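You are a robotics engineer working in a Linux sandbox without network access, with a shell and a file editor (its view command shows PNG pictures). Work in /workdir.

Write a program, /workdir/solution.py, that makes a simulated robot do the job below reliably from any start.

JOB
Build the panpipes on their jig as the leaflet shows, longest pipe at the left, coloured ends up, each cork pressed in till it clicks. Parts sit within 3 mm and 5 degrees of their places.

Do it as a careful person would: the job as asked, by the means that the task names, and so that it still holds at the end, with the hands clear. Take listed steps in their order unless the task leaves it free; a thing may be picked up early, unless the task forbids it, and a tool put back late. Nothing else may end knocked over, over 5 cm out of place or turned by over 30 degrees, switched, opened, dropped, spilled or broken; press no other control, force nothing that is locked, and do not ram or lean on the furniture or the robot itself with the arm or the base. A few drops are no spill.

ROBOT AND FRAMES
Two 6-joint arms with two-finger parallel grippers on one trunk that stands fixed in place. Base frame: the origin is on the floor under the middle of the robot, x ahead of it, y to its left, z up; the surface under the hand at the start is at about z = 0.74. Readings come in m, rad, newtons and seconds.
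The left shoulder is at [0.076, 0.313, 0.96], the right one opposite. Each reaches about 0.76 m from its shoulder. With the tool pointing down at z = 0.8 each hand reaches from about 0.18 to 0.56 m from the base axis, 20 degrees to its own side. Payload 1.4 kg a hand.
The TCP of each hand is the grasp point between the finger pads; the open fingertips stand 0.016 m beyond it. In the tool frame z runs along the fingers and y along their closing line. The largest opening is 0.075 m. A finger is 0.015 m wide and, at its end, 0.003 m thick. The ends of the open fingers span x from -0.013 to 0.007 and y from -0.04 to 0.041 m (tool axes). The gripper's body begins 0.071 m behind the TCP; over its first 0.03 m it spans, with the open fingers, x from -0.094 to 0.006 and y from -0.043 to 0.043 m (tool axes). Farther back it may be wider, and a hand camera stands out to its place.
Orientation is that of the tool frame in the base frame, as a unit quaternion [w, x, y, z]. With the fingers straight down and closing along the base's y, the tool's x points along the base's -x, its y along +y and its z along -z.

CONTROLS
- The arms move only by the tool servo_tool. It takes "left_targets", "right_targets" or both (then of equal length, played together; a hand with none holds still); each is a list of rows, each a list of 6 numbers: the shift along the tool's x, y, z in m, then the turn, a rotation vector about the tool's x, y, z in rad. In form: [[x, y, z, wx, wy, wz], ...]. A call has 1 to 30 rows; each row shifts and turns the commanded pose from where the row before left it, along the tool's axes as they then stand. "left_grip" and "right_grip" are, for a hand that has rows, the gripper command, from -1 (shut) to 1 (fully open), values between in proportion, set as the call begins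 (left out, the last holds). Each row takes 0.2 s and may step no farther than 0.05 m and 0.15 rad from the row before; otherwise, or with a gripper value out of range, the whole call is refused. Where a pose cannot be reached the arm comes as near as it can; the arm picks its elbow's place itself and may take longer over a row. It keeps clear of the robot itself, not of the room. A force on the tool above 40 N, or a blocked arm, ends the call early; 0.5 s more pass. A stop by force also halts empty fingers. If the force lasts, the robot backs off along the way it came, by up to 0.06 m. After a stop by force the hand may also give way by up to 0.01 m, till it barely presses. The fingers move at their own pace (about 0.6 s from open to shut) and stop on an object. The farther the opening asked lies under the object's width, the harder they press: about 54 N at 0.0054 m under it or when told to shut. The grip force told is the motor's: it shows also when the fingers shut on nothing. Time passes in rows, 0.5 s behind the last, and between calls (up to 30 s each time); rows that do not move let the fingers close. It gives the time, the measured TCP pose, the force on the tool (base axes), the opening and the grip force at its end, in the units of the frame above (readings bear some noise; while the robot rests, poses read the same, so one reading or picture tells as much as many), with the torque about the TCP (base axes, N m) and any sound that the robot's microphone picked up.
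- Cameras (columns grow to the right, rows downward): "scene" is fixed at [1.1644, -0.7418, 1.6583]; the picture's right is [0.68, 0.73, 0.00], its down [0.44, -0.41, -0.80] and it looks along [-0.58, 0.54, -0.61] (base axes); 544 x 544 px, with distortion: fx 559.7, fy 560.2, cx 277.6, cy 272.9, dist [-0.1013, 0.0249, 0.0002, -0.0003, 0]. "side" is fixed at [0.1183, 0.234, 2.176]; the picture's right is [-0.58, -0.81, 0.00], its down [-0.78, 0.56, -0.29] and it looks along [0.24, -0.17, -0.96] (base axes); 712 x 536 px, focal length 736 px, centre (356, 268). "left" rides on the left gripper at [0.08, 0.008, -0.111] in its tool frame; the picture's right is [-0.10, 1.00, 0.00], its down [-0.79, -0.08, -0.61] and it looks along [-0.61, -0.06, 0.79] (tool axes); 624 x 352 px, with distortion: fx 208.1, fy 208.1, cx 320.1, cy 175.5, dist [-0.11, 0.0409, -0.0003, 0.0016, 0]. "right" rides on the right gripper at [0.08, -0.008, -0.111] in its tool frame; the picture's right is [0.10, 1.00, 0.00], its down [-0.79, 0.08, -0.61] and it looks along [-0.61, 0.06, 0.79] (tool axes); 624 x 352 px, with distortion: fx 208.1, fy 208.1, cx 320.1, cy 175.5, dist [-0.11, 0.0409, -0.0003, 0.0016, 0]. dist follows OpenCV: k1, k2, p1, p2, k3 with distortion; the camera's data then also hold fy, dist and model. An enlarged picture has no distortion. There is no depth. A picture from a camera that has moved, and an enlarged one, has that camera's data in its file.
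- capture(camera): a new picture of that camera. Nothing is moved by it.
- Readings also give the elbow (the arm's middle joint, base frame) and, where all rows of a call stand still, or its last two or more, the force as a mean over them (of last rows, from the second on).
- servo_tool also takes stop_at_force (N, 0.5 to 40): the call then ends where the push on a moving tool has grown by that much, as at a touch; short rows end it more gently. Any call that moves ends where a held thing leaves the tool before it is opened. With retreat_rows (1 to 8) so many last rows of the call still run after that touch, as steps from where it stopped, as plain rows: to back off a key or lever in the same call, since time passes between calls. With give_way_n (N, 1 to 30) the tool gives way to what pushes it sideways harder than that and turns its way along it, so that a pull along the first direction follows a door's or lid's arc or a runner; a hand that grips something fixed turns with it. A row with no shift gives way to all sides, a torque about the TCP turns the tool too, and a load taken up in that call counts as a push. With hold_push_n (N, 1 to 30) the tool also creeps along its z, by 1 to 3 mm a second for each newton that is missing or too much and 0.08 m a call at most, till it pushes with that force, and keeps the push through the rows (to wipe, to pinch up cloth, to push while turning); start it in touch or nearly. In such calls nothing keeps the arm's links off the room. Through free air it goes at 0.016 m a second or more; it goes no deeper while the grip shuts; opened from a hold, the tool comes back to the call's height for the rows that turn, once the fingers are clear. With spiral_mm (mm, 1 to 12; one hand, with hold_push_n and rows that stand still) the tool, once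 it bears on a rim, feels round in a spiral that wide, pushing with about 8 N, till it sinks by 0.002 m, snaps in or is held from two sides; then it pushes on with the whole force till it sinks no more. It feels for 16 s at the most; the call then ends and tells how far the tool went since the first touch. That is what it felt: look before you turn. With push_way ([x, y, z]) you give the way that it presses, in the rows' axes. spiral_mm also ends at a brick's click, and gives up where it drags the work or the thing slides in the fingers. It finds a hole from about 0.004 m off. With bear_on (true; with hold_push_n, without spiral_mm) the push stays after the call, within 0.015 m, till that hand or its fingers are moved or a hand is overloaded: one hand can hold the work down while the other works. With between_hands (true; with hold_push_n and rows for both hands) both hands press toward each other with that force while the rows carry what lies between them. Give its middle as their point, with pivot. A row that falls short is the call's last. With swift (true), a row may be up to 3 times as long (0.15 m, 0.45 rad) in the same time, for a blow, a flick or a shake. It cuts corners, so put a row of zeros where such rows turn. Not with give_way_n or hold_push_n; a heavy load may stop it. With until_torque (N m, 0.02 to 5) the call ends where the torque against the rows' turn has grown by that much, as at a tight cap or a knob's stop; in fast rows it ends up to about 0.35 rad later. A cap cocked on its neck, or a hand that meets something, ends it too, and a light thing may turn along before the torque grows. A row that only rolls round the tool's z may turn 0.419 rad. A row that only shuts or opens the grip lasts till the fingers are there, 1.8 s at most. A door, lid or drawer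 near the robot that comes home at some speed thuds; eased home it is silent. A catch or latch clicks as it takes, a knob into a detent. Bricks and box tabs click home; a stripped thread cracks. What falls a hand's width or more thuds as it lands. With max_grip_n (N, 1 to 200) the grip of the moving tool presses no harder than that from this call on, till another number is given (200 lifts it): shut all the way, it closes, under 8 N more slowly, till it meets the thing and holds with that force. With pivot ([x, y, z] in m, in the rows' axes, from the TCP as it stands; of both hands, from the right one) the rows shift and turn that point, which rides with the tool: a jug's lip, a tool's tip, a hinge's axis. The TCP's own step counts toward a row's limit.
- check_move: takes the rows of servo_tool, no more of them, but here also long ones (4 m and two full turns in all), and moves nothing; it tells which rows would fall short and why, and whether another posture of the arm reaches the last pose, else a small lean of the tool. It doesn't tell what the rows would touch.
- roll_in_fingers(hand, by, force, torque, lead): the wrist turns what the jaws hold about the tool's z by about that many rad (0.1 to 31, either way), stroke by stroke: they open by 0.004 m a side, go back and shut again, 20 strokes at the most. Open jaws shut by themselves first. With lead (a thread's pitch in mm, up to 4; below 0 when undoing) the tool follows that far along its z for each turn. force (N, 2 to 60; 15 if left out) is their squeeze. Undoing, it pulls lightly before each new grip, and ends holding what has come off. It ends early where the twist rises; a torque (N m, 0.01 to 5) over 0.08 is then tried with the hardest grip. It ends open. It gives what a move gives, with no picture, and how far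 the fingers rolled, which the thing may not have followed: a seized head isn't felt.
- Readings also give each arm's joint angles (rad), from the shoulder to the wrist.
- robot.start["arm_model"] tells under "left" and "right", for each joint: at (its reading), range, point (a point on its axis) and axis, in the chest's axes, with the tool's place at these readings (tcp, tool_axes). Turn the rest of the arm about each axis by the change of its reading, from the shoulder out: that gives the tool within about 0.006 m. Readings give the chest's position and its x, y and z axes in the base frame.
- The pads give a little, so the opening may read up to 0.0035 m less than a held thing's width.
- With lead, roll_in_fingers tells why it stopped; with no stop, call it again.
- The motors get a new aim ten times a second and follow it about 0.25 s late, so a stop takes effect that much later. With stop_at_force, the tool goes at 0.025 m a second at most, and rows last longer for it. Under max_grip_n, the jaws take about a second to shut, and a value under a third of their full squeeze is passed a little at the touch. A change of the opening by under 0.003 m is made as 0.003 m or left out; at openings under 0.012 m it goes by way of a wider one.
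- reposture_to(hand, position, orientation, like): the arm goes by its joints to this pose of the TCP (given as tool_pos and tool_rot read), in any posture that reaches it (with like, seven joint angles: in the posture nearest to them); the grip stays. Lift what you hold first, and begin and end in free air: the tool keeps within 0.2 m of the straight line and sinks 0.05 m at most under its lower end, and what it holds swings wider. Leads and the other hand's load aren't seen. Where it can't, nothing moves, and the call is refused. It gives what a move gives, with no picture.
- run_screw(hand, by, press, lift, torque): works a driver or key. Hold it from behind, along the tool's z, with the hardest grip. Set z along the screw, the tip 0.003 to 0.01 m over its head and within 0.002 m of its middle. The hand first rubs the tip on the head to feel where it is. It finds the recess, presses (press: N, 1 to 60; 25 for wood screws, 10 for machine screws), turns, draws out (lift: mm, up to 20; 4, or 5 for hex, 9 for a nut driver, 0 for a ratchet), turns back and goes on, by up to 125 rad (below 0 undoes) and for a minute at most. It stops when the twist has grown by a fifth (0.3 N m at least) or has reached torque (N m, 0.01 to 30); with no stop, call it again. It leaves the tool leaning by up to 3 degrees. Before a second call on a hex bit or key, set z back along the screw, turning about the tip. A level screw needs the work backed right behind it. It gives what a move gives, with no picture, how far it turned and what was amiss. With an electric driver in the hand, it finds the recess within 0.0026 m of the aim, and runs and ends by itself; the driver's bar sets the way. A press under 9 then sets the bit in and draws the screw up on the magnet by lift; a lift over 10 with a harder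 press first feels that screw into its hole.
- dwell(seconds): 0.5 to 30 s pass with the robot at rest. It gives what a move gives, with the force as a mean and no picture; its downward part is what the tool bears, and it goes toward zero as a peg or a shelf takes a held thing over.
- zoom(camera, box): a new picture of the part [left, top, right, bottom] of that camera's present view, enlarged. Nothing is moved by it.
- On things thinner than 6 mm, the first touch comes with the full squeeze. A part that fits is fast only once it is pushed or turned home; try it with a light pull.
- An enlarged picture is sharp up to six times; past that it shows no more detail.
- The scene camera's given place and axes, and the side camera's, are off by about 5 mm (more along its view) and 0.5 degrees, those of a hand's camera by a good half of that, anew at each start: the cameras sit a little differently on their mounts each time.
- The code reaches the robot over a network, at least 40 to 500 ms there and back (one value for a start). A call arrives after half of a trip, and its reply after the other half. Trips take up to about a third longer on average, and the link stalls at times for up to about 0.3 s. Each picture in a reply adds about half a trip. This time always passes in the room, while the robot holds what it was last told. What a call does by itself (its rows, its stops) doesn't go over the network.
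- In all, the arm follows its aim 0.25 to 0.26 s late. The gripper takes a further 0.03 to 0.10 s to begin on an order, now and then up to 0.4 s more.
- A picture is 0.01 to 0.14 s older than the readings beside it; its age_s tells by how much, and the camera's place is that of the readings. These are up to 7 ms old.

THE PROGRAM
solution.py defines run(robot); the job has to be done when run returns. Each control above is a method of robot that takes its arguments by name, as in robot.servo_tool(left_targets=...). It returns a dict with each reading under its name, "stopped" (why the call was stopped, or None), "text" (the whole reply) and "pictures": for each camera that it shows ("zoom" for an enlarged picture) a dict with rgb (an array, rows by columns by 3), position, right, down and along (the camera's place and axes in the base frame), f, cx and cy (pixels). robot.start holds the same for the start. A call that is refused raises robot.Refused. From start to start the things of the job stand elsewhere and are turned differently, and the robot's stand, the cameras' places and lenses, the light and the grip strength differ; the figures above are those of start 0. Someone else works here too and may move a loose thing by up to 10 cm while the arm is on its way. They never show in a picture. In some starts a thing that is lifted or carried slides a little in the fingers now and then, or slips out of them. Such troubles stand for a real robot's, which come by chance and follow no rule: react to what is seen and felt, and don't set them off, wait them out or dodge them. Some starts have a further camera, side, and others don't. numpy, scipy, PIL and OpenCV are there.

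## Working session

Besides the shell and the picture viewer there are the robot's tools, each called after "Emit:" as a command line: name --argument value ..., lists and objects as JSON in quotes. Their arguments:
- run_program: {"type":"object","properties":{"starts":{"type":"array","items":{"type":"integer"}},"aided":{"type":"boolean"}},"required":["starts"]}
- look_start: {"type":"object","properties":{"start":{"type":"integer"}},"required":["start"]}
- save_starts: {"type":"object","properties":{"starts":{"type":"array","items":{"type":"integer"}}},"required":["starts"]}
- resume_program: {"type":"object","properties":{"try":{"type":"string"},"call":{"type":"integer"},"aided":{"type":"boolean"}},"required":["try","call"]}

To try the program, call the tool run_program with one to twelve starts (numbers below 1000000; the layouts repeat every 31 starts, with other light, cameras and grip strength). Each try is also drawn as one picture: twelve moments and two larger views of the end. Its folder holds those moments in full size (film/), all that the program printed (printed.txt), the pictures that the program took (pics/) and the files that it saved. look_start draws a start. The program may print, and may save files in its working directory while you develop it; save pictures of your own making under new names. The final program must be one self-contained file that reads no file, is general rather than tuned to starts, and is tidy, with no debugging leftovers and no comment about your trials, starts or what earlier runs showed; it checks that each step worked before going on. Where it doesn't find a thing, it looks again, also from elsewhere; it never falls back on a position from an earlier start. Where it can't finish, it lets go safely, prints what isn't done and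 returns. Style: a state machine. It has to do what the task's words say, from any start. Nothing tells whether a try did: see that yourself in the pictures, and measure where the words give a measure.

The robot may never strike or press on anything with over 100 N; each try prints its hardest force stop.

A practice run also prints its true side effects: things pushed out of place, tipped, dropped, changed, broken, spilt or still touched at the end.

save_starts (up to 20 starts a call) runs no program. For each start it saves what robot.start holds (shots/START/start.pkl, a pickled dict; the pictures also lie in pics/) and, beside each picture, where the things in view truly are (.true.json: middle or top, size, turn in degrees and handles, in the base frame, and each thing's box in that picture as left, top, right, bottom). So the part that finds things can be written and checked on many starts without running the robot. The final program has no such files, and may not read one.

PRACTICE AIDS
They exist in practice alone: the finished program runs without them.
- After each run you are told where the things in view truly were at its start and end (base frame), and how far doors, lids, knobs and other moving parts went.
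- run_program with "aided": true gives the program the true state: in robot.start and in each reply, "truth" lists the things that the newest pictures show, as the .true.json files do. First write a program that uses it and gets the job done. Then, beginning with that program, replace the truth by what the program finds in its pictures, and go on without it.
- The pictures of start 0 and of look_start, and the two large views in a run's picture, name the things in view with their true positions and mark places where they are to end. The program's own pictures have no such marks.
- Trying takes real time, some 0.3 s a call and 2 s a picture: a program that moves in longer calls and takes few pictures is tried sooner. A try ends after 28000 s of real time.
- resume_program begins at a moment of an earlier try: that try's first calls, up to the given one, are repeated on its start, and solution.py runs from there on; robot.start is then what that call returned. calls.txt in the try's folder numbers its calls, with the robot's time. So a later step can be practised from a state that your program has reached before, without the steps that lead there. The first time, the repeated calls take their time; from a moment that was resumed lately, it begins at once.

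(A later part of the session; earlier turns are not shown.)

View /workdir/v/ov.png

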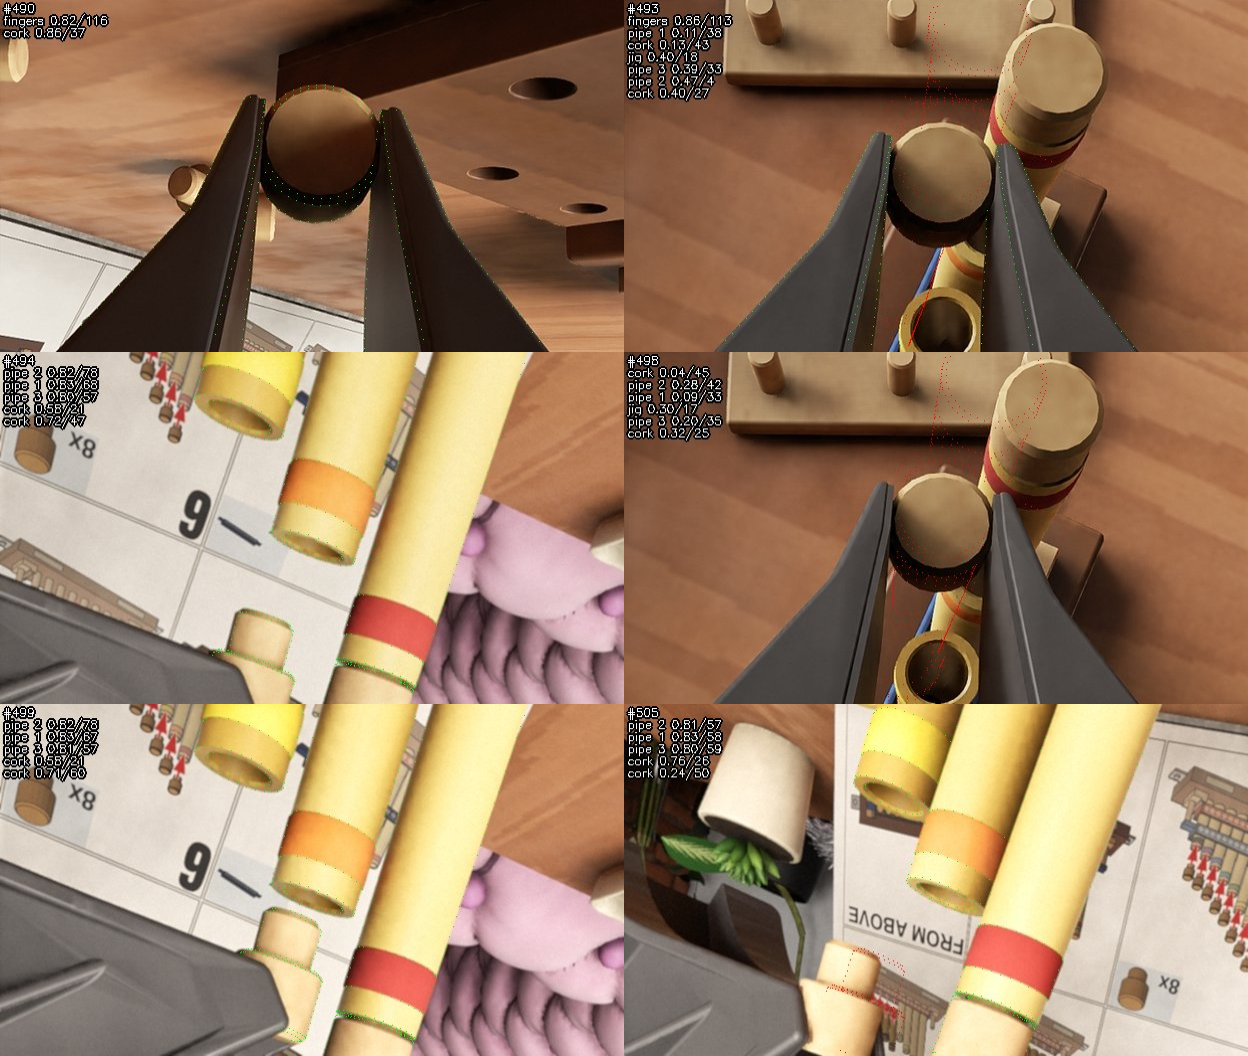

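```bash
cd /workdir && cat src/75_world.py src/50_belief.py
```

```text
# ---------------------------------------------------------------- the table and what is seen on it

ON_TABLE = spread((40, 40, 0.15), (0.08, 0.08, 8))
TURNED = spread((4, 4, 1), (0.3, 0.3, 8))
SEATED = spread((0.35, 0.35, 0.15), (0.25, 0.25, 0.1))
FALLEN_IN = spread((2, 2, 4), (3, 3, 1.5))
BAD_FIT, POOR_FIT, GOOD_FIT, SURE_FIT = 0.35, 0.45, 0.55, 0.7


def around(point, margin=0.13):
    """The region (x0, x1, y0, y1) round a point."""
    return point[0] - margin, point[0] + margin, point[1] - margin, point[1] + margin


def regions_round(point):
    """The regions on the table that lie diagonally next to a point."""
    return [around(point[:2] + step) for step in itertools.product((-0.12, 0.12), repeat=2) if point[0] + step[0] > NEAR_EDGE]


def corners_of(region, height=0.0):
    return np.array(list(itertools.product(region[:2], region[2:], (TABLE, TABLE + height))))


def is_borne(shape, T, bodies):
    """Whether the table or the bodies bear a shape under its middle, or on both sides of it."""
    centres = apply(T, shape.balls[:, :3])
    gaps = np.minimum(ball_gaps(shape, raised(T, -0.002)[None], bodies)[0], centres[:, 2] - shape.balls[:, 3] - TABLE)
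    feet = (centres - centres.mean(0))[gaps < 0.002, :2]
    return (feet @ feet.T).min(initial=1.0) < 0.01 ** 2


class World:
    """The arms and the things, with the means to find and to measure them."""

    def __init__(self, robot):
        self.belief, self.heard = Belief(), collections.Counter()
        self.left, self.right = self.arms = [Arm(robot, hand, self.belief, self.heard) for hand in HANDS]
        self.jig = Thing("jig", JIG, range(-24, 25, 4))
        self.stand = Thing("pipe stand", STAND, range(-88, 89, 4))
        self.block = Thing("cork block", BLOCK, range(-44, 45, 4))
        self.leaflet = Thing("leaflet", LEAFLET, range(-28, 29, 4), [spins(EY, LEAFLET_LEAN)], 0.008)
        self.plain, self.strap = new_band("plain band", PLAIN_BAND), new_band("strap band", STRAP_BAND)
        self.pipes, self.corks = [new_pipe(k) for k in range(8)], [new_cork() for _ in range(8)]
        self.parts = [self.plain] + self.pipes + [self.strap] + self.corks
        self.things = [self.jig, self.stand, self.block, self.leaflet] + self.parts

        pegs = [(0, peg_offset(k), JIG_TOP) for k in range(8)]
        self.stand_pegs = [socket(self.stand, (x, y, STAND_TOP), STAND_PEG) for x, y in STAND_PEGS]
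        self.jig_pegs = [socket(self.jig, peg, PEG_TOP - JIG_TOP) for peg in pegs]
        self.holes = [socket(self.block, (x, y, BLOCK_TOP), CORK_STEM, CORK_STEM) for x, y in BLOCK_HOLES]
        self.mouths = [socket(pipe, (0, 0, length), CORK_STEM, CORK_STEM, True) for pipe, length in zip(self.pipes, PIPE_LENGTHS)]
        self.homes = {pipe: [socket(self.jig, peg, PEG_TOP - JIG_TOP, final=True)] for pipe, peg in zip(self.pipes, pegs)}
        self.homes[self.plain] = [band_pocket(self.jig)]
        self.homes[self.strap] = [strap_posts(self.jig), strap_posts(self.jig, (13, 6), 0.6), strap_posts(self.jig, (25, 14, 8), 1.2)]
        for pipe, peg in zip(self.pipes, self.stand_pegs):
            self.seat(pipe, peg)

    def other(self, arm):
        return self.right if arm is self.left else self.left

    def bodies(self, *without):
        return [(t.shape, t.pose) for t in self.things if t.known and t not in without]

    def space(self, arm, gaps=(), without=(), alone=False, more=()):
        """The arm's free space as things are, or alone: with the other arm out of the way and no load."""
        bodies = self.bodies(arm.load, *without) + FIXED_BODIES + list(more) + ([] if alone else self.other(arm).bodies())
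        carried = (arm.load.shape, arm.load.local) if arm.load and not alone else None
        return Space(arm.hand, arm.bias, bodies, gaps or [arm.gap], carried, arm.shunned)

    def put(self, thing, parent, local, cov):
        thing.parent, thing.local, thing.berth = parent, local, None
        self.belief.restart(thing, cov)

    def put_on_table(self, thing, T, cov=ON_TABLE):
        self.put(thing, None, T, level_spread(cov, T))

    def seat(self, part, berth):
        self.put(part, berth.base, berth.seat, SEATED)
        part.berth = berth

    def forget(self, thing):
        if thing.known:
            thing.last_seen = thing.middle
        thing.parent = thing.local = thing.berth = None

    def is_free(self, berth):
        """Whether a peg or a hole is known and has no round part in it."""
        return berth.base.known and not any(p.parent is berth.base and p.known and norm(p.local[:3, 3] - berth.seat[:3, 3]) < 0.008
                                            for p in self.pipes + self.corks)

    def looks_of(self, thing):
        """The shape by which a thing is seen, and the bodies that may hide it."""
        if thing is not self.stand:
            return thing.shape, self.bodies(thing)
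        riders = [k for k, pipe in enumerate(self.pipes) if pipe.berth is self.stand_pegs[k]]
        return make_stand(tuple(riders)), self.bodies(thing, *[self.pipes[k] for k in riders])

    def doubt(self, view, frame, shape):
        """How a frame's pose in a view depends on the errors, and its covariance with the picture's own."""
        slopes, cov = self.belief.relation(frame, view.update().frame)
        middle = (shape.low + shape.high) / 2
        blur = 0.06 + 0.15 * norm(apply(frame.pose, middle) - view.pose[:3, 3]) / view.f / MM
        turn = blur * MM / norm(shape.high - middle) / DEG
        return slopes, cov + carry_spread(spread(blur, turn), shift(middle))

    def picture(self, arm, points, margin=0.01):
        return arm.picture(points, margin, lambda: [(hand_shape(arm.gap), arm.pose)] + self.other(arm).bodies(fine=True))

    def measure(self, view, thing, least=GOOD_FIT):
        """Fit a known thing in a view, and believe the fit if it is good."""
        return self.fit_frame(view, thing, *self.looks_of(thing), least)

    def fit_frame(self, view, frame, shape, others, least):
        slopes, cov = self.doubt(view, frame, shape)
        fit = search(shape, frame.pose, [view], cov, others)
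        fit.accepted = fit.reaches(least)
        if fit:
            self.belief.absorb(slopes, cov, to_step(inv(frame.pose) @ fit.pose), fit.cov)
        return fit

    def in_sight(self, view, thing):
        """How much of a thing's outline should show in a view."""
        shape, others = self.looks_of(thing)
        return Outline(view.update(), shape, thing.pose, others).weights.sum()

    def measure_all(self, view, things):
        """Measure things that stand still. If the plainest of them isn't where it should be, doubt the arm's reading."""
        known = (thing for thing in things if thing.known)
        for k, thing in enumerate(sorted(known, key=lambda t: -self.in_sight(view, t) * (2 if t is self.jig else 1))):
            fit = self.measure(view, thing)
            if k == 0 and fit.share < SURE_FIT and fit.seen > 3 * ENOUGH_SEEN:
                play = view.frame.parent.parent
                if self.catch_up([view], thing, play, [(8 * Arm.PLAY, SURE_FIT, 0.1), (30 * Arm.PLAY, SURE_FIT, 0.15)]):
                    self.measure(view, thing)

    def catch_up(self, views, thing, mover, trials):
        """If a thing fits clearly better after a move of the frame mover, believe that move, and tell so.

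        A trial is: the move's covariance, the share at which it isn't needed, and the gain in share that it must bring.
        """
        shape, others = self.looks_of(thing)
        slopes, cov = [self.doubt(view, thing, shape) for view in views][0]
        best, used = search(shape, thing.pose, views, cov, others), None
        for slack, enough, gain in trials:
            if best.share < enough:
                wider = cov + carry_spread(slack, inv(thing.pose) @ mover.pose)
                moved = search(shape, thing.pose, views, wider, others)
                step = to_step(inv(thing.pose) @ moved.pose)
                likely = mover is not thing or step @ np.linalg.solve(wider, step) < 4 ** 2
                if likely and moved.reaches(max(GOOD_FIT, best.share + gain)):
                    best, used = moved, (slack, wider)
        if used:
            self.belief.loosen(mover, used[0])
            self.belief.absorb(slopes, used[1], to_step(inv(thing.pose) @ best.pose), 4 * best.cov)
        return bool(used)

    def follow(self, views, thing, slacks, worst=BAD_FIT):
        """Measure a thing that may have moved by one of the slacks. Tells whether the views agree on where it is."""
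        self.catch_up(views, thing, thing, zip(slacks, (0.9, 0.65), (0.05, 0.15)))
        fits = [self.measure(view, thing, POOR_FIT) for view in views]
        return any(fits) and not any(fit.seen > ENOUGH_SEEN and fit.share < worst for fit in fits)

    def turn_round(self, view, part):
        """If a part on the table fits the view clearly better end for end, believe that, and tell so."""
        poses = shift(part.middle) @ HALF_TURNS @ shift(-part.middle) @ part.pose
        same, turned = (search(part.shape, T, [view.update()], level_spread(TURNED, T), self.bodies(part)) for T in poses)
        better = turned.reaches(max(SURE_FIT, same.share + 0.1))
        if better:
            self.put_on_table(part, turned.pose, TURNED / 4)
        return better

    def landmarks(self, berth):
        """The things that show where a berth is."""
        if berth.base in (self.stand, self.block):
            return [berth.base]
        near = [part for part in self.pipes + self.corks if part.placed and norm((part.middle - berth.pose[:3, 3])[:2]) < 0.03]
        return [self.jig] + ([pipe for pipe in self.pipes if pipe.placed] if berth in self.homes[self.strap] else near)

    def measure_fingers(self, view, arm):
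        bare = copy.copy(view)
        bare.blinds = list
        return self.fit_frame(bare, arm.tool, hand_shape(arm.gap), self.bodies(), SURE_FIT)

    def find(self, view, thing, region):
        """Look for a thing that rests on the table somewhere in the region."""
        shape, others = self.looks_of(thing)
        middle, trials = (shape.low + shape.high) / 2, []
        poses = [T for stances in thing.stances() for T in sweep(shape, stances, [view.update()], region, thing.step, 4, others)]
        for T in (T for T in poses if thing not in self.parts or is_borne(shape, T, others)):
            self.put_on_table(thing, T)
            cov = self.doubt(view, thing, shape)[1]
            across = linalg.null_space((middle - apply(inv(T), view.pose[:3, 3]))[None]).T @ adjoint(shift(-middle))[:3]
            near = cov - cov @ across.T @ np.linalg.inv(across @ cov @ across.T + thing.step ** 2 * np.eye(2)) @ across @ cov
            rough = search(shape, T, [view], near, others)
            trials.append((refine(shape, rough.pose, [view], cov, others, anchor=T, widths=(1.2, 0.9)), T))
        thing.local = None
        trials = [(fit, T) for fit, T in trials if gaps_to(shape, fit.pose[None], others)[0] > -OVERLAP
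                  and view.shows(apply(fit.pose, shape.edges[:, :3]), others).mean() > 0.3]
        fit, T = max(trials, key=lambda trial: trial[0].merit, default=(Fit(None, None), None))
        if fit.merit < GOOD_FIT:
            return False
        self.put_on_table(thing, T)
        slopes, cov = self.doubt(view, thing, shape)
        self.belief.absorb(slopes, cov, to_step(inv(T) @ fit.pose), fit.cov)
        return True

    def locate(self, view, things, region):
        """Look for those of some like things that aren't known: at their free berths, and on the table."""
        missing = [thing for thing in things if not thing.known]
        berths = (self.holes if things[0] in self.corks else self.stand_pegs + self.jig_pegs if things[0] in self.pipes
                  else self.homes.get(things[0], [])[:1])
        for berth in berths:
            if missing and self.is_free(berth):
                self.put(missing[0], berth.base, berth.seat, FALLEN_IN) if berth.final else self.seat(missing[0], berth)
                if self.measure(view, missing[0], least=SURE_FIT):
                    missing.pop(0)
                else:
                    missing[0].parent = missing[0].local = missing[0].berth = None
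        return all(self.find(view, thing, region) for thing in missing)

    def vantage(self, arm, points, subjects=(), distance=0.2, working=None):
        """A free pose from which the arm's camera sees the points.

        If the other arm is working its way to a pose, the view is to be free of it then too, and across its own view.
        """
        count, target, other = 2500, points.mean(0), self.other(arm)
        space = self.space(arm, more=other.bodies(T=working))
        in_the_way = self.bodies(*subjects) + other.bodies(True) + other.bodies(True, working)
        options = []
        for wanted in (7, 8, 9, 10, 11, 12):
            heading = yaw_of(target - arm_base(arm.hand)) + RANDOM.uniform(-110, 110, count) * DEG
            dip, off, roll = (RANDOM.uniform(low, high, count) * DEG for low, high in ((10, 80), (8, 20), (-50, 50)))
            away = distance * RANDOM.uniform(0.9, 2.0, count)
            sight = spins(EZ, heading) @ spins(EY, dip)
            poses = sight @ spins(EX, roll) @ spins(EY, off - np.pi / 2) @ pose(TOOL_DOWN)
            eyes = target - away[:, None] * sight[:, :3, 0]
            poses[:, :3, 3] = eyes - poses[:, :3, :3] @ arm.camera.local[:3, 3]
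            costs = space.cost(poses, upward(0), wanted=FAR, least=0.018) + 3 * away / distance
            if working is not None:
                costs += 8 * (sight[:, :3, 0] @ unit(target - other.camera.pose[:3, 3])) ** 2
            for T in arm.shunned:
                costs += 2 * np.maximum(sight[:, :3, 0] @ unit(target - (T @ arm.camera.local)[:3, 3]), 0) ** 8
            options += [(costs[k] + 8 * hidden(points, eyes[k], in_the_way, 2 * MM).mean(), poses[k])
                        for k in np.argsort(costs)[:120] if np.isfinite(costs[k])]
            if any(cost < wanted for cost, _ in options):
                break
        if not options:
            raise Mishap(f"the {arm.hand} arm finds no place to look from")
        return min(options, key=lambda option: option[0])[1]


# ---------------------------------------------------------------- what is believed about the world

class Frame:
    """An estimated pose, given in its parent's frame."""

    def __init__(self, parent=None, local=None):
        self.parent, self.local, self.index = parent, local, None

    @property
    def pose(self):
        return self.parent.pose @ self.local if self.parent else self.local

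    def slopes(self):
        return np.eye(6)

    def correct(self, change):
        self.local = self.local @ to_pose(change)


class Chain(Frame):
    """An arm's joints. Their true angles differ from the read ones by an offset and by sag under weight.

    The first joint bears no weight; in place of sag it has backlash.
    """

    DOUBT = np.diag(np.r_[1.0, 1.0, 1.0, 2.5, 2.5, 2.0, 0.1, 0.2, 0.3, 0.7, 0.7, 0.0] + 0.01) ** 2 * DEG ** 2
    BACKLASH, BACKLASH_DOUBT = 0.13 * DEG, np.diag(np.eye(12)[6] * 0.06 * DEG) ** 2
    MASSES = ((1, (0, 0, 0.13), 1.4), (2, (0.12, 0, 0.05), 1.0), (3, (0.07, 0, 0.04), 0.45),
              (4, (0.03, 0, 0), 0.4), (5, (0.08, 0, 0), 0.75))

    def __init__(self, hand, T):
        super().__init__()
        self.hand, self.errors = hand, np.zeros(12)
        self.read_q = joint_angles(hand, T)[0]
        self.read(T)

    def loads(self, q):
        """The torque of the arm's weight on each joint."""
        frames = link_poses(self.hand, q)
        return np.array([sum(np.cross(apply(frames[i], at) - frames[j][:3, 3], -9.81 * mass * EZ)
                             for i, at, mass in self.MASSES if i >= j) @ (frames[j][:3, :3] @ JOINT_AXES[j])
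                         for j in range(6)])

    def bias(self, q):
        return self.errors[:6] + self.errors[6:] * self.loads(q)

    def read(self, T, swings=()):
        """Take in a reading; swings are the angles that the first joint went through on the way."""
        q = joint_angles(self.hand, T)[0]
        for step in np.diff(np.r_[self.read_q[0], swings, q[0]]):
            self.errors[6] = np.clip(self.errors[6] - step, -self.BACKLASH, self.BACKLASH)
        self.read_q, self.levers = q, self.loads(q) + np.eye(6)[0]
        self.correct(np.zeros(12))

    def slopes(self):
        axes = np.array([adjoint(inv(self.local) @ F)[:, 3:] @ axis for F, axis in zip(self.frames, JOINT_AXES)]).T
        return np.hstack([axes, axes * self.levers])

    def correct(self, change):
        self.errors += change
        self.q = self.read_q + self.errors[:6] + self.errors[6:] * self.levers
        self.frames = link_poses(self.hand, self.q)
        self.local = self.frames[6]


class Belief:
    """The joint uncertainty of all frames: a Kalman filter over their small errors."""

    def __init__(self):
        self.cov, self.frames = np.zeros((0, 0)), []

    def restart(self, frame, cov):
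        """Give a frame this uncertainty, independent of all else."""
        if frame.index is None:
            frame.index = slice(len(self.cov), len(self.cov) + len(cov))
            self.cov = np.pad(self.cov, (0, len(cov)))
            self.frames.append(frame)
        self.loosen(frame, cov, keep=0.0)

    def loosen(self, frame, cov, keep=1.0):
        """Add to a frame's uncertainty, after scaling its present errors by keep."""
        self.cov[frame.index] *= np.reshape(keep, (-1, 1))
        self.cov[:, frame.index] *= keep
        self.cov[frame.index, frame.index] += cov

    def slopes(self, frame):
        result, carry = np.zeros((6, len(self.cov))), np.eye(6)
        while frame:
            result[:, frame.index] += carry @ frame.slopes()
            carry, frame = carry @ adjoint(inv(frame.local)), frame.parent
        return result

    def relation(self, frame, other):
        """How one frame's pose, as seen from another, depends on the errors; and its covariance."""
        slopes = self.slopes(frame) - adjoint(inv(frame.pose) @ other.pose) @ self.slopes(other)
        return slopes, slopes @ self.cov @ slopes.T

    def absorb(self, slopes, before, step, after):
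        """Take in that a relation has moved by step, and that its covariance has shrunk from before to after."""
        gain = self.cov @ slopes.T @ np.linalg.inv(before)
        change = gain @ step
        self.cov -= gain @ (before - after) @ gain.T
        self.cov = (self.cov + self.cov.T) / 2
        for frame in self.frames:
            if frame.local is not None:
                frame.correct(change[frame.index])


class Thing(Frame):
    """Something on the table, which is known while it has a local pose.

    It is looked for on a grid of this step, at the yaws (degrees), in the first of its rests; once lost, in all of them.
    """

    def __init__(self, name, shape, yaws, rests=(np.eye(4),), step=0.005):
        super().__init__()
        self.name, self.shape, self.yaws, self.rests, self.step = name, shape, yaws, rests, step
        self.berth, self.last_seen = None, None

    def correct(self, change):
        super().correct(change * self.shape.freedoms)

    def stances(self):
        """Lists of the poses in which to look for it, one list for each rest."""
        rests = self.rests[:1] if self.last_seen is None else self.rests
        return [[flat_pose(0, 0, TABLE, yaw * DEG) @ rest for yaw in self.yaws] for rest in rests]

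    @property
    def known(self):
        return self.local is not None and (not isinstance(self.parent, Thing) or self.parent.known)

    @property
    def middle(self):
        return apply(self.pose, (self.shape.low + self.shape.high) / 2)

    def corners(self):
        return apply(self.pose, self.shape.corners())
```

```bash
cd /workdir && cat src/25_arm.py src/40_vision.py
```

```text
# ---------------------------------------------------------------- the arms' geometry

HANDS = ("left", "right")
SIDE = {"left": 1, "right": -1}
UPPER_ARM, FOREARM, WRIST_LINK, SHOULDER_STEP = 0.264, np.array([0.245, 0, 0.06]), 0.074, 0.02
WRIST_TO_TCP = np.array([0.044, 0, 0.1663])
TOOL_AHEAD = np.array([[0, 0, 1.0], [0, 1, 0], [-1, 0, 0]])
TOOL_DOWN = np.diag([-1.0, 1, -1])
JOINT_LOW = np.array([-1.7, -0.9, 0.30, -1.535, -1.535, -2.059])
JOINT_HIGH = np.array([1.7, 2.059, 2.85, 1.535, 1.535, 2.059])
JOINT_AXES = np.array([EZ, EY, EY, EY, EZ, EX])


def arm_base(hand):
    return np.array([0.06, 0.3 * SIDE[hand], 0.96])


def link_poses(hand, q):
    """The frames of the six joints and of the tool, for joint angles (..., 6) in this file's own signs."""
    offsets = (arm_base(hand), EX * SHOULDER_STEP, EZ * UPPER_ARM, FOREARM, EX * WRIST_LINK, np.zeros(3))
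    angles = np.moveaxis(q - np.array([0, 0, np.pi / 2, 0, 0, 0]), -1, 0)
    T, frames = np.eye(4), []
    for offset, axis, angle in zip(offsets, JOINT_AXES, angles):
        T = T @ shift(offset) @ spins(axis, angle)
        frames.append(T)
    return frames + [T @ pose(TOOL_AHEAD, TOOL_AHEAD @ WRIST_TO_TCP)]


def joint_angles(hand, T, bias=0.0):
    """Joint angles for tool poses (..., 4, 4), and how far (rad) inside their ranges they lie, with and without the bias."""
    R = T[..., :3, :3]
    wrist = T[..., :3, 3] - R @ WRIST_TO_TCP - arm_base(hand)
    swing = np.arctan2(wrist[..., 1], wrist[..., 0])
    M = R @ TOOL_AHEAD.T
    c, s = np.cos(swing)[..., None], np.sin(swing)[..., None]
    out, across = c * M[..., 0, :] + s * M[..., 1, :], c * M[..., 1, :] - s * M[..., 0, :]
    pitch = np.arctan2(-M[..., 2, 0], out[..., 0])
    r = np.hypot(wrist[..., 0], wrist[..., 1]) - SHOULDER_STEP - WRIST_LINK * np.cos(pitch)
    z = wrist[..., 2] + WRIST_LINK * np.sin(pitch)
    forearm = norm(FOREARM)
    cosine = (r * r + z * z - UPPER_ARM ** 2 - forearm ** 2) / (2 * UPPER_ARM * forearm)
    bend = np.arccos(np.clip(cosine, -1, 1))
    shoulder = np.arctan2(r, z) - np.arctan2(forearm * np.sin(bend), UPPER_ARM + forearm * np.cos(bend))
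    elbow = bend + np.arctan2(FOREARM[2], FOREARM[0])
    q = np.stack([swing, shoulder, elbow, pitch - shoulder - elbow + np.pi / 2,
                  np.arcsin(np.clip(across[..., 0], -1, 1)), np.arctan2(-across[..., 2], across[..., 1])], -1)
    room = np.minimum(q - np.maximum(bias, 0) - JOINT_LOW, JOINT_HIGH + np.minimum(bias, 0) - q) * [1, 1, 0.6, 1, 1, 1]
    return q, room.min(-1) - 5 * np.maximum(cosine - 1, 0)


def point_slopes(frames, point):
    """How a point (..., 3) that rides on the tool moves with each joint: (..., 6, 3)."""
    return np.stack([np.cross(F[..., :3, :3] @ axis, point - F[..., :3, 3]) for F, axis in zip(frames, JOINT_AXES)], -2)


def tool_rotation(heading, tilt=0.0, lean=0.0):
    """Fingers down, the camera looking along heading; tilt swings the fingers that way, lean sideways."""
    return rot(EZ * heading) @ rot(EX * lean) @ rot(-EY * tilt) @ TOOL_DOWN


TIP, FINGER_FRONT, FINGER_BACK = 16.0, 6.5, -5.8
# Cuts through a finger: z, how far back it reaches in x, and its inner and outer face in y.
FINGER_CUTS = ((TIP, FINGER_BACK, 0.0, 2.9), (-10.9, -31.3, 0.9, 7.6), (-34.0, -56.0, 2.9, 17.2), (-59.0, -92.0, 4.0, 28.0))


@functools.lru_cache(maxsize=64)
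def hand_shape(gap):
    """The gripper with its fingers gap mm apart, in the tool frame."""
    s = Shape(1.5)
    slope = unit([-1, 0, 1])
    for e in (-1, 1):
        cuts = [np.array([(x, e * (gap / 2 + y), z) for x in (FINGER_FRONT, back) for y in (inner, outer)])
                for z, back, inner, outer in FINGER_CUTS]
        for near, far in zip(cuts, cuts[1:]):
            s.hull(np.vstack([near, far]))
        for near, far in zip(cuts[:2], cuts[1:3]):
            s.line(near[1], far[1], EX, unit([0, e, 0.3]))
            s.line(near[0], far[0], EX, -e * EY, weight=0.3)
            s.line(near[2], far[2], -e * EY, slope, weight=0.6)
        s.line(cuts[0][0], cuts[0][1], EX, EZ, weight=4)
        s.line(cuts[0][0], cuts[0][2], -e * EY, EZ)
        heights, backs, inners, outers = np.array(FINGER_CUTS[::-1]).T
        for z in (14.4, 11, 7, 2, -4, -11, -20, -31, -46):
            back, inner, outer = (np.interp(z, heights, v) for v in (backs, inners, outers))
            r, y = (outer - inner) / 2, e * (gap / 2 + (inner + outer) / 2)
            s.fill((back + 1.2 * r, y, z), (FINGER_FRONT - r, y, z), r, 2.3 * r)
        s.fill((-82, e * (gap / 2 + 18), -60), (-4, e * (gap / 2 + 18), -60), 12, 20)
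    s.box((-94, -46, -100), (6, 46, -62), weight=0).fill((-79, -31, -80), (-9, 31, -80), 18, 31)
    s.round(-44, 0, 32, -200, -100, weight=0).fill((-44, 0, -120), (-44, 0, -180), 35, 30)
    return s


def make_links(grown=0):
    """Rough bodies of the upper arm, the forearm and the wrist, by the number of their joint."""
    def box(low, high):
        return Shape().box(np.subtract(low, grown), np.add(high, grown), weight=0)

    return {1: box((-35, -42, -30), (35, 42, 295)).fill((0, 0, 60), (0, 0, 264), 48, 52),
            2: box((-30, -40, 15), (275, 40, 92)).fill((20, 0, 52), (245, 0, 52), 46, 45),
            3: box((-32, -40, -32), (108, 40, 92)).fill((0, 0, 5), (74, 0, 55), 44, 74)}


LINKS, LINK_BULKS = make_links(), make_links(14)
CAMERA_STALK = Shape().box((-15, -14, -128), (96, 14, -100), weight=0)
CAMERA_STALK.fill((0, 0, -116), (60, 0, -116), 10, 15).fill((85, -8, -117), (85, 8, -117), 21, 16)
HAND_BULK = Shape().box((-94, -66, -200), (8, 66, -45), weight=0).box((-50, -48, -45), (8, 48, TIP), weight=0)
TRUNK = Shape().box((-150, -420, 700), (175, 420, 870), weight=0).round(0, 0, 45, 870, 2000, weight=0)
# The arms keep within a fence round the work area: what stands in the room beyond it is not looked at.
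FENCE = [Shape().box(low, high, weight=0) for low, high in
         (((-500, -900, 0), (900, -575, 2000)), ((-500, 680, 0), (900, 900, 2000)), ((790, -900, 0), (1200, 900, 2000)))]
FIXED_BODIES = [(shape, np.eye(4)) for shape in [TRUNK] + FENCE]


# ---------------------------------------------------------------- pictures and edge fitting

CLEAR_EDGE, ENOUGH_SEEN, OVERLAP = 0.035, 15, 0.006


class View:
    """A picture with its camera; blinds() gives the robot's own bodies as (shape, pose).

    A view with a frame takes its pose from what is believed about that frame.
    """

    def __init__(self, picture, frame=None, blinds=list):
        self.rgb = np.asarray(picture["rgb"])
        axes = np.array([picture["right"], picture["down"], picture["along"]], float).T
        self.pose = pose(Rotation.from_matrix(axes).as_matrix(), picture["position"])
        self.f, self.fy = picture["f"], picture.get("fy", picture["f"])
        self.centre = np.array([picture["cx"], picture["cy"]]) - 0.5
        self.lens = picture.get("dist")
        self.size = np.array(self.rgb.shape[1::-1])
        self.frame, self.blinds = frame, blinds
        self._cache = {}

    def update(self):
        self.pose = self.frame.pose
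        return self

    def _cached(self, key, make):
        if key not in self._cache:
            self._cache[key] = make()
        return self._cache[key]

    def to_pixels(self, local):
        """Pixels of points given in the camera's frame."""
        depth = np.maximum(local[..., 2], 1e-3)
        x, y = local[..., 0] / depth, local[..., 1] / depth
        if self.lens is not None:
            k1, k2, p1, p2, k3 = self.lens
            r2 = np.minimum(x * x + y * y, 4.0)
            gain = 1 + r2 * (k1 + r2 * (k2 + r2 * k3))
            x, y = (x * gain + 2 * p1 * x * y + p2 * (r2 + 2 * x * x),
                    y * gain + 2 * p2 * x * y + p1 * (r2 + 2 * y * y))
        return np.stack([x * self.f, y * self.fy], -1) + self.centre

    def project(self, points):
        return self.to_pixels(apply(inv(self.pose), points))

    def inside(self, pixels, border=3):
        return ((pixels > border) & (pixels < self.size - 1 - border)).all(-1)

    def covered(self, points, others=()):
        """Which points the robot or one of the other bodies hides."""
        eye = self.pose[:3, 3]
        return hidden(points, eye, self.blinds(), 1.2 * MM) | hidden(points, eye, others, -0.2 * MM)

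    def shows(self, points, others):
        return self.inside(self.project(points)) & ~self.covered(points, others)

    def tinted(self, tint):
        """Per pixel: how strongly it has the tint."""
        def make():
            logs = np.log(cv2.GaussianBlur(self.rgb.astype(np.float32), (0, 0), 0.8) + 12)
            return logs @ np.float32(tint)
        return self._cached(("tinted", tint), make)

    def stands_out(self, tint):
        """Per pixel, from 0 to 1: how far it stands out from the table by the tint."""
        def make():
            image = self.tinted(tint)
            return np.clip(image - ndimage.median_filter(image[::12, ::12], 17).repeat(12, 0).repeat(12, 1)
                           [:image.shape[0], :image.shape[1]] - 0.4, 0, 1)
        return self._cached(("stands out", tint), make)

    def gradients(self):
        """Gradients of brightness, yellowness and warmth, relative to the light round about."""
        def make():
            image = cv2.GaussianBlur(self.rgb.astype(np.float32), (0, 0), 0.6)
            light = cv2.GaussianBlur(image, (0, 0), 7) + 15
            mix = np.float32([[1 / 3, 1 / 3, 1 / 3], [-1.1, 2.2, -1.1], [0.6, 0, -0.6]])
            return [cv2.transform(cv2.Scharr(image, cv2.CV_32F, dx, 1 - dx) / (32 * light), mix) for dx in (1, 0)]
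        return self._cached("gradients", make)

    def edge_strength(self, pixels, normals):
        """How strongly an edge with the given normal shows at each pixel."""
        gx, gy = (sample(g, pixels) for g in self.gradients())
        nx, ny = normals[:, None, None, 0], normals[:, None, None, 1]
        across = ((gx * nx + gy * ny) ** 2).sum(-1)
        along = ((gx * ny - gy * nx) ** 2).sum(-1)
        return np.sqrt(across) * (across / (across + along + 1e-9)) ** 2

    def edge_maps(self, blur, tint):
        """How near (per cent) each pixel is to a clear edge: 8 maps by its normal, then 16 for edges where the tint ends."""
        def spread_out(strength):
            disc = cv2.getStructuringElement(cv2.MORPH_ELLIPSE, (2 * blur + 1, 2 * blur + 1))
            near = cv2.GaussianBlur(cv2.dilate(strength, disc), (0, 0), 0.5 * blur + 0.3)
            return np.round(100 * near - 70 * cv2.blur(near, (25, 25))).astype(np.int8)

        def directed():
            gx, gy = (cv2.GaussianBlur(g, (0, 0), 0.6) for g in self.gradients())
            xx, xy, yy = (gx * gx).sum(-1), (gx * gy).sum(-1), (gy * gy).sum(-1)
            total = xx + yy + 1e-9
            clear = total / (total + CLEAR_EDGE ** 2)
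            return [clear * ((c * c * xx + 2 * c * s * xy + s * s * yy) / total) ** 5 for c, s in COMPASS[:8]]

        def make():
            plain = self._cached("directed", directed)
            maps = list(self._cached(("plain", blur), lambda: [spread_out(m) for m in plain]))
            if tint:
                image = cv2.GaussianBlur(self.tinted(tint), (0, 0), 0.8)
                fx, fy = (cv2.Scharr(image, cv2.CV_32F, dx, 1 - dx) / -9 for dx in (1, 0))
                maps += [spread_out(plain[k % 8] * np.clip(c * fx + s * fy, 0.15, 1)) for k, (c, s) in enumerate(COMPASS)]
            return np.array(maps)
        return self._cached(("maps", blur, tint), make)


COMPASS = np.float32([(np.cos(a), np.sin(a)) for a in np.arange(16) * np.pi / 8])


def sample(image, pixels):
    return cv2.remap(image, pixels.astype(np.float32), None, cv2.INTER_LINEAR, borderMode=cv2.BORDER_REPLICATE)


class Outline:
    """The visible edge samples of a shape in one view, with their pixel motion per step of its pose."""

    def __init__(self, view, shape, T, others=(), border=3, limit=900):
        eye = view.pose[:3, 3]
        points, tangents, outward, weights, keep = shape.outline(apply(inv(T), eye))
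        keep = np.flatnonzero(keep & view.inside(view.project(apply(T, points)), border))
        keep = keep[np.linspace(0, len(keep) - 1, min(len(keep), limit)).astype(int)]
        self.in_frame = float(weights[keep].sum())
        keep = keep[~hidden(apply(T, points[keep]), eye, [(shape, T)], -0.25 * MM)]
        keep = keep[~view.covered(apply(T, points[keep]), others)]
        self.view, self.tint, self.index, self.points = view, shape.tint, keep, points[keep]
        world = apply(T, self.points)
        self.pixels = view.project(world)
        moves = np.stack([view.project(world + 1e-5 * axis) - self.pixels for axis in T[:3, :3].T], -1) / 1e-5
        along, out = ((moves @ v[keep][..., None])[..., 0] for v in (tangents, outward))
        normals = unit(along[:, ::-1] * [1, -1])
        self.normals = normals * np.where((normals * out).sum(1) < 0, -1, 1)[:, None]
        scale = view.f / np.linalg.norm(world - eye, axis=1)
        self.weights = weights[keep] * np.minimum(1, 1.5 * np.linalg.norm(along, axis=1) / scale)
        self.moves = np.concatenate([moves, np.cross(self.points[:, None], moves)], -1) * shape.freedoms
        self.slopes = (self.normals[:, None] @ self.moves)[:, 0]
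        self.rim = outward[keep].any(1)
        self.signed = self.rim & (shape.tint is not None)
        if self.signed.any():
            beside = apply(T, self.points + 0.7 * MM * outward[keep])
            alike = [(shape, T)] + [(s, X) for s, X in others if s.tint == shape.tint]
            backed = hidden(beside + 0.2 * unit(beside - eye), eye, alike) & (shape.edges[keep, 13] != PAINTED)
            self.signed &= ~backed
            self.weights = self.weights * np.where(backed, 0.5, 1)

    def peaks(self, reach):
        """Offsets along each normal, and the strength of the edge crests found there."""
        offsets = np.arange(-reach - 2, reach + 2.1, 0.5)
        pixels = self.pixels[:, None] + offsets[:, None] * self.normals[:, None]
        tracks = [pixels + k * self.normals[:, None, ::-1] * [1, -1] for k in (-1.2, 0, 1.2)]
        strength = sum(self.view.edge_strength(track, self.normals) for track in tracks) / 3
        before, here, after = strength[:, 2:-6], strength[:, 4:-4], strength[:, 6:-2]
        crest = (here > strength[:, 3:-5]) & (here >= strength[:, 5:-3])
        fine = np.clip(0.5 * (before - after) / np.minimum(before - 2 * here + after, -1e-9), -0.5, 0.5)
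        clear = crest * here ** 2 / (here ** 2 + CLEAR_EDGE ** 2)
        if self.tint:
            tint = sum(sample(self.view.tinted(self.tint), track) for track in tracks) / 3
            clear = clear * np.where(self.signed[:, None], np.clip(1.3 * (tint[:, :-8] - tint[:, 8:]), 0.15, 1), 1)
        return offsets[4:-4] + fine, clear

    def rate(self, pixels, blur):
        """For trial positions (trials, samples, 2) of the samples: the weighted sum of their nearness to edges."""
        at = (pixels + 0.5).astype(int)
        compass = np.round(np.arctan2(self.normals[:, 1], self.normals[:, 0]) * 8 / np.pi).astype(int)
        x, y = (np.clip(at[..., k], 0, self.view.size[k] - 1) for k in (0, 1))
        near = self.view.edge_maps(blur, self.tint)[np.where(self.signed, 8 + compass % 16, compass % 8), y, x]
        return (near * (x == at[..., 0]) * (y == at[..., 1])) @ self.weights / 100


class Fit:
    """A fitted pose, its covariance, the share of the outline found on edges, and how much was in view."""

    def __init__(self, T, cov, share=0.0, seen=0.0):
        self.pose, self.cov, self.share, self.seen = T, cov, share, seen
        self.merit = share * seen / (seen + 8)
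        self.accepted = False

    def __bool__(self):
        return self.accepted

    def reaches(self, share):
        return bool(self.share >= share and self.seen >= ENOUGH_SEEN)


def match_edges(offsets, strength, expected, width):
    """Soft choice among the crests on each normal: (offset, confidence)."""
    votes = strength * np.exp(-0.5 * ((offsets - expected[:, None]) / width) ** 2)
    total = votes.sum(1)
    return (votes * offsets).sum(1) / (total + 1e-9), total / (total + 0.2)


def refine(shape, T, views, cov, others=(), anchor=None, widths=(2.5, 1.5, 0.9)):
    """Pull a shape's outline onto the nearest edges; cov is the uncertainty of the pose anchor.

    A seventh unknown lets the whole outline swell or shrink a little, as blur and shading make it do.
    """
    anchor = T if anchor is None else anchor
    stiffness = np.linalg.inv(linalg.block_diag(cov, 0.4 ** 2))
    for width in widths:
        outlines = [o for o in (Outline(v, shape, T, others) for v in views) if len(o.index)]
        if sum(len(o.index) for o in outlines) < 8:
            return Fit(anchor, cov)
        offsets, strength = (np.vstack(x) for x in zip(*[o.peaks(int(3 * width) + 1) for o in outlines]))
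        slopes = np.vstack([np.c_[o.slopes, o.rim] for o in outlines])
        weights = np.concatenate([o.weights for o in outlines])
        trust = weights * min(0.5, 40 / weights.sum()) / (0.6 * width) ** 2
        drift, step = np.r_[to_step(inv(anchor) @ T), 0], np.zeros(7)
        for _ in range(8):
            found, sure = match_edges(offsets, strength, slopes @ step, width)
            information = slopes.T @ (slopes * (trust * sure)[:, None]) + stiffness
            step = np.linalg.solve(information, slopes.T @ (trust * sure * found) - stiffness @ drift)
        T = T @ to_pose(step[:6])
    on_edge = (strength * np.exp(-0.5 * (offsets - (slopes @ step)[:, None]) ** 2)).max(1)
    share = float(weights @ np.minimum(1, on_edge * 1.5) / weights.sum())
    return Fit(T, np.linalg.inv(information)[:6, :6], share, float(weights.sum()))


def best_apart(places, values, count, apart):
    """Indices of the highest values whose places lie apart from each other."""
    chosen = []
    for k in np.argsort(-values)[:3000]:
        if not chosen or np.linalg.norm(places[chosen] - places[k], axis=1).min() > apart:
            chosen.append(k)
            if len(chosen) == count:
                break
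    return np.array(chosen, int)


def search(shape, T, views, cov, others=(), tries=3):
    """Find a shape anywhere within the uncertainty cov of its pose T, then refine it."""
    rng = np.random.default_rng(0)
    outlines = [o for o in (Outline(v, shape, T, others, border=-25, limit=260) for v in views) if len(o.index)]
    if sum(len(o.index) for o in outlines) < 8:
        return Fit(T, cov)
    root = np.linalg.cholesky(cov)
    motion = np.vstack([o.slopes for o in outlines]) @ root
    pixels, axes = np.linalg.eigh(motion.T @ motion / len(motion))
    pixels, root = np.sqrt(np.maximum(pixels, 1e-6)), root @ axes

    def score(samples, blur):
        steps = samples @ root.T
        total = sum(o.rate(o.pixels + np.tensordot(steps, o.moves, (1, 2)), blur) for o in outlines)
        return total / sum(o.weights.sum() for o in outlines) - 0.002 * (samples ** 2).sum(1)

    samples = rng.normal(size=(int(np.clip(np.prod(1 + pixels / 1.5) * 6, 100, 8000)), 6)) * 1.15
    samples[0] = 0
    samples = samples[best_apart(samples * pixels, score(samples, 3), min(24, len(samples) // 20), 3.0)]
    for blur, stride in ((3, 4.0), (3, 3.0), (3, 2.0), (1, 1.5), (1, 1.0), (1, 0.6)):
        moved = samples[:, None] + rng.normal(size=(len(samples), 60, 6)) * np.minimum(0.6, stride / pixels)
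        moved[:, 0] = samples
        values = score(moved.reshape(-1, 6), blur).reshape(len(samples), -1)
        samples, values = moved[np.arange(len(samples)), values.argmax(1)], values.max(1)
    fits = [refine(shape, T @ to_pose(root @ samples[k]), views, cov, others, anchor=T)
            for k in best_apart(samples * pixels, values, tries, 2.0)
            if values[k] >= values.max() - 0.2 * abs(values.max())]
    return max(fits, key=lambda fit: fit.share)


def sweep(shape, stances, views, region, step, count, others=(), tile=0.1):
    """The likeliest poses of a shape that rests in one of the stances, anywhere in a region (x0, x1, y0, y1)."""
    x, y = np.meshgrid(np.arange(region[0], region[1], step), np.arange(region[2], region[3], step))
    grid = np.c_[x.ravel(), y.ravel(), np.zeros(x.size)]
    tiles = np.floor((grid[:, :2] - grid[0, :2]) / tile) @ (1, 1000)
    core = shape.balls[np.linspace(0, len(shape.balls) - 1, min(len(shape.balls), 9)).astype(int), :3]
    shown = [unexplained(v, shape.tint, others) for v in views] if shape.tint else []
    found = []
    for stance in stances:
        colour = np.zeros(len(grid))
        for view, image in zip(views, shown):
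            colour += sample(image, view.project(grid[:, None] + apply(stance, core))).mean(1) / len(views)
        likely = colour > max(0.2, np.sort(colour)[-min(len(colour), 150 * count)]) if shown else colour == 0
        for key in np.unique(tiles[likely]):
            index = np.flatnonzero(likely & (tiles == key))
            middle = grid[index].mean(0)
            total, weight = 0.0, 1e-9
            for view in views:
                o = Outline(view, shape, shift(middle) @ stance, others, limit=110)
                total = total + o.rate(view.project(grid[index, None] + apply(stance, o.points)), 3)
                weight += o.weights.sum() + 0.15 * o.in_frame + 2
            values = total / weight + 0.2 * colour[index]
            found += [(values[k], shift(grid[index[k]]) @ stance) for k in np.argsort(-values)[:25]]
    if not found:
        return []
    values, poses = (np.array(column) for column in zip(*found))
    middles = apply(poses, (shape.low + shape.high)[None] / 2)[:, 0]
    return list(poses[best_apart(middles, values - (gaps_to(shape, poses, others) < -OVERLAP), count, 3 * step)])


def unexplained(view, tint, others):
    """Where the view shows the tint, apart from where the known bodies of that tint are."""
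    image = view.stands_out(tint).copy()
    for shape, T in others:
        if shape.tint == tint or shape.tint is None and tint == YELLOW:
            for centre, half, radius in zip(shape.solids[:, :3], shape.solids[:, 3:6], shape.solids[:, 6]):
                if shape.tint or radius or shape is not BLOCK:
                    corners = centre + (half + [radius, radius, 0]) * list(itertools.product((-1, 1), repeat=3))
                    pixels = np.clip(view.project(apply(T, corners)), -5000, 5000).astype(np.int32)
                    cv2.fillConvexPoly(image, cv2.convexHull(pixels), 0.0)
    return image
```

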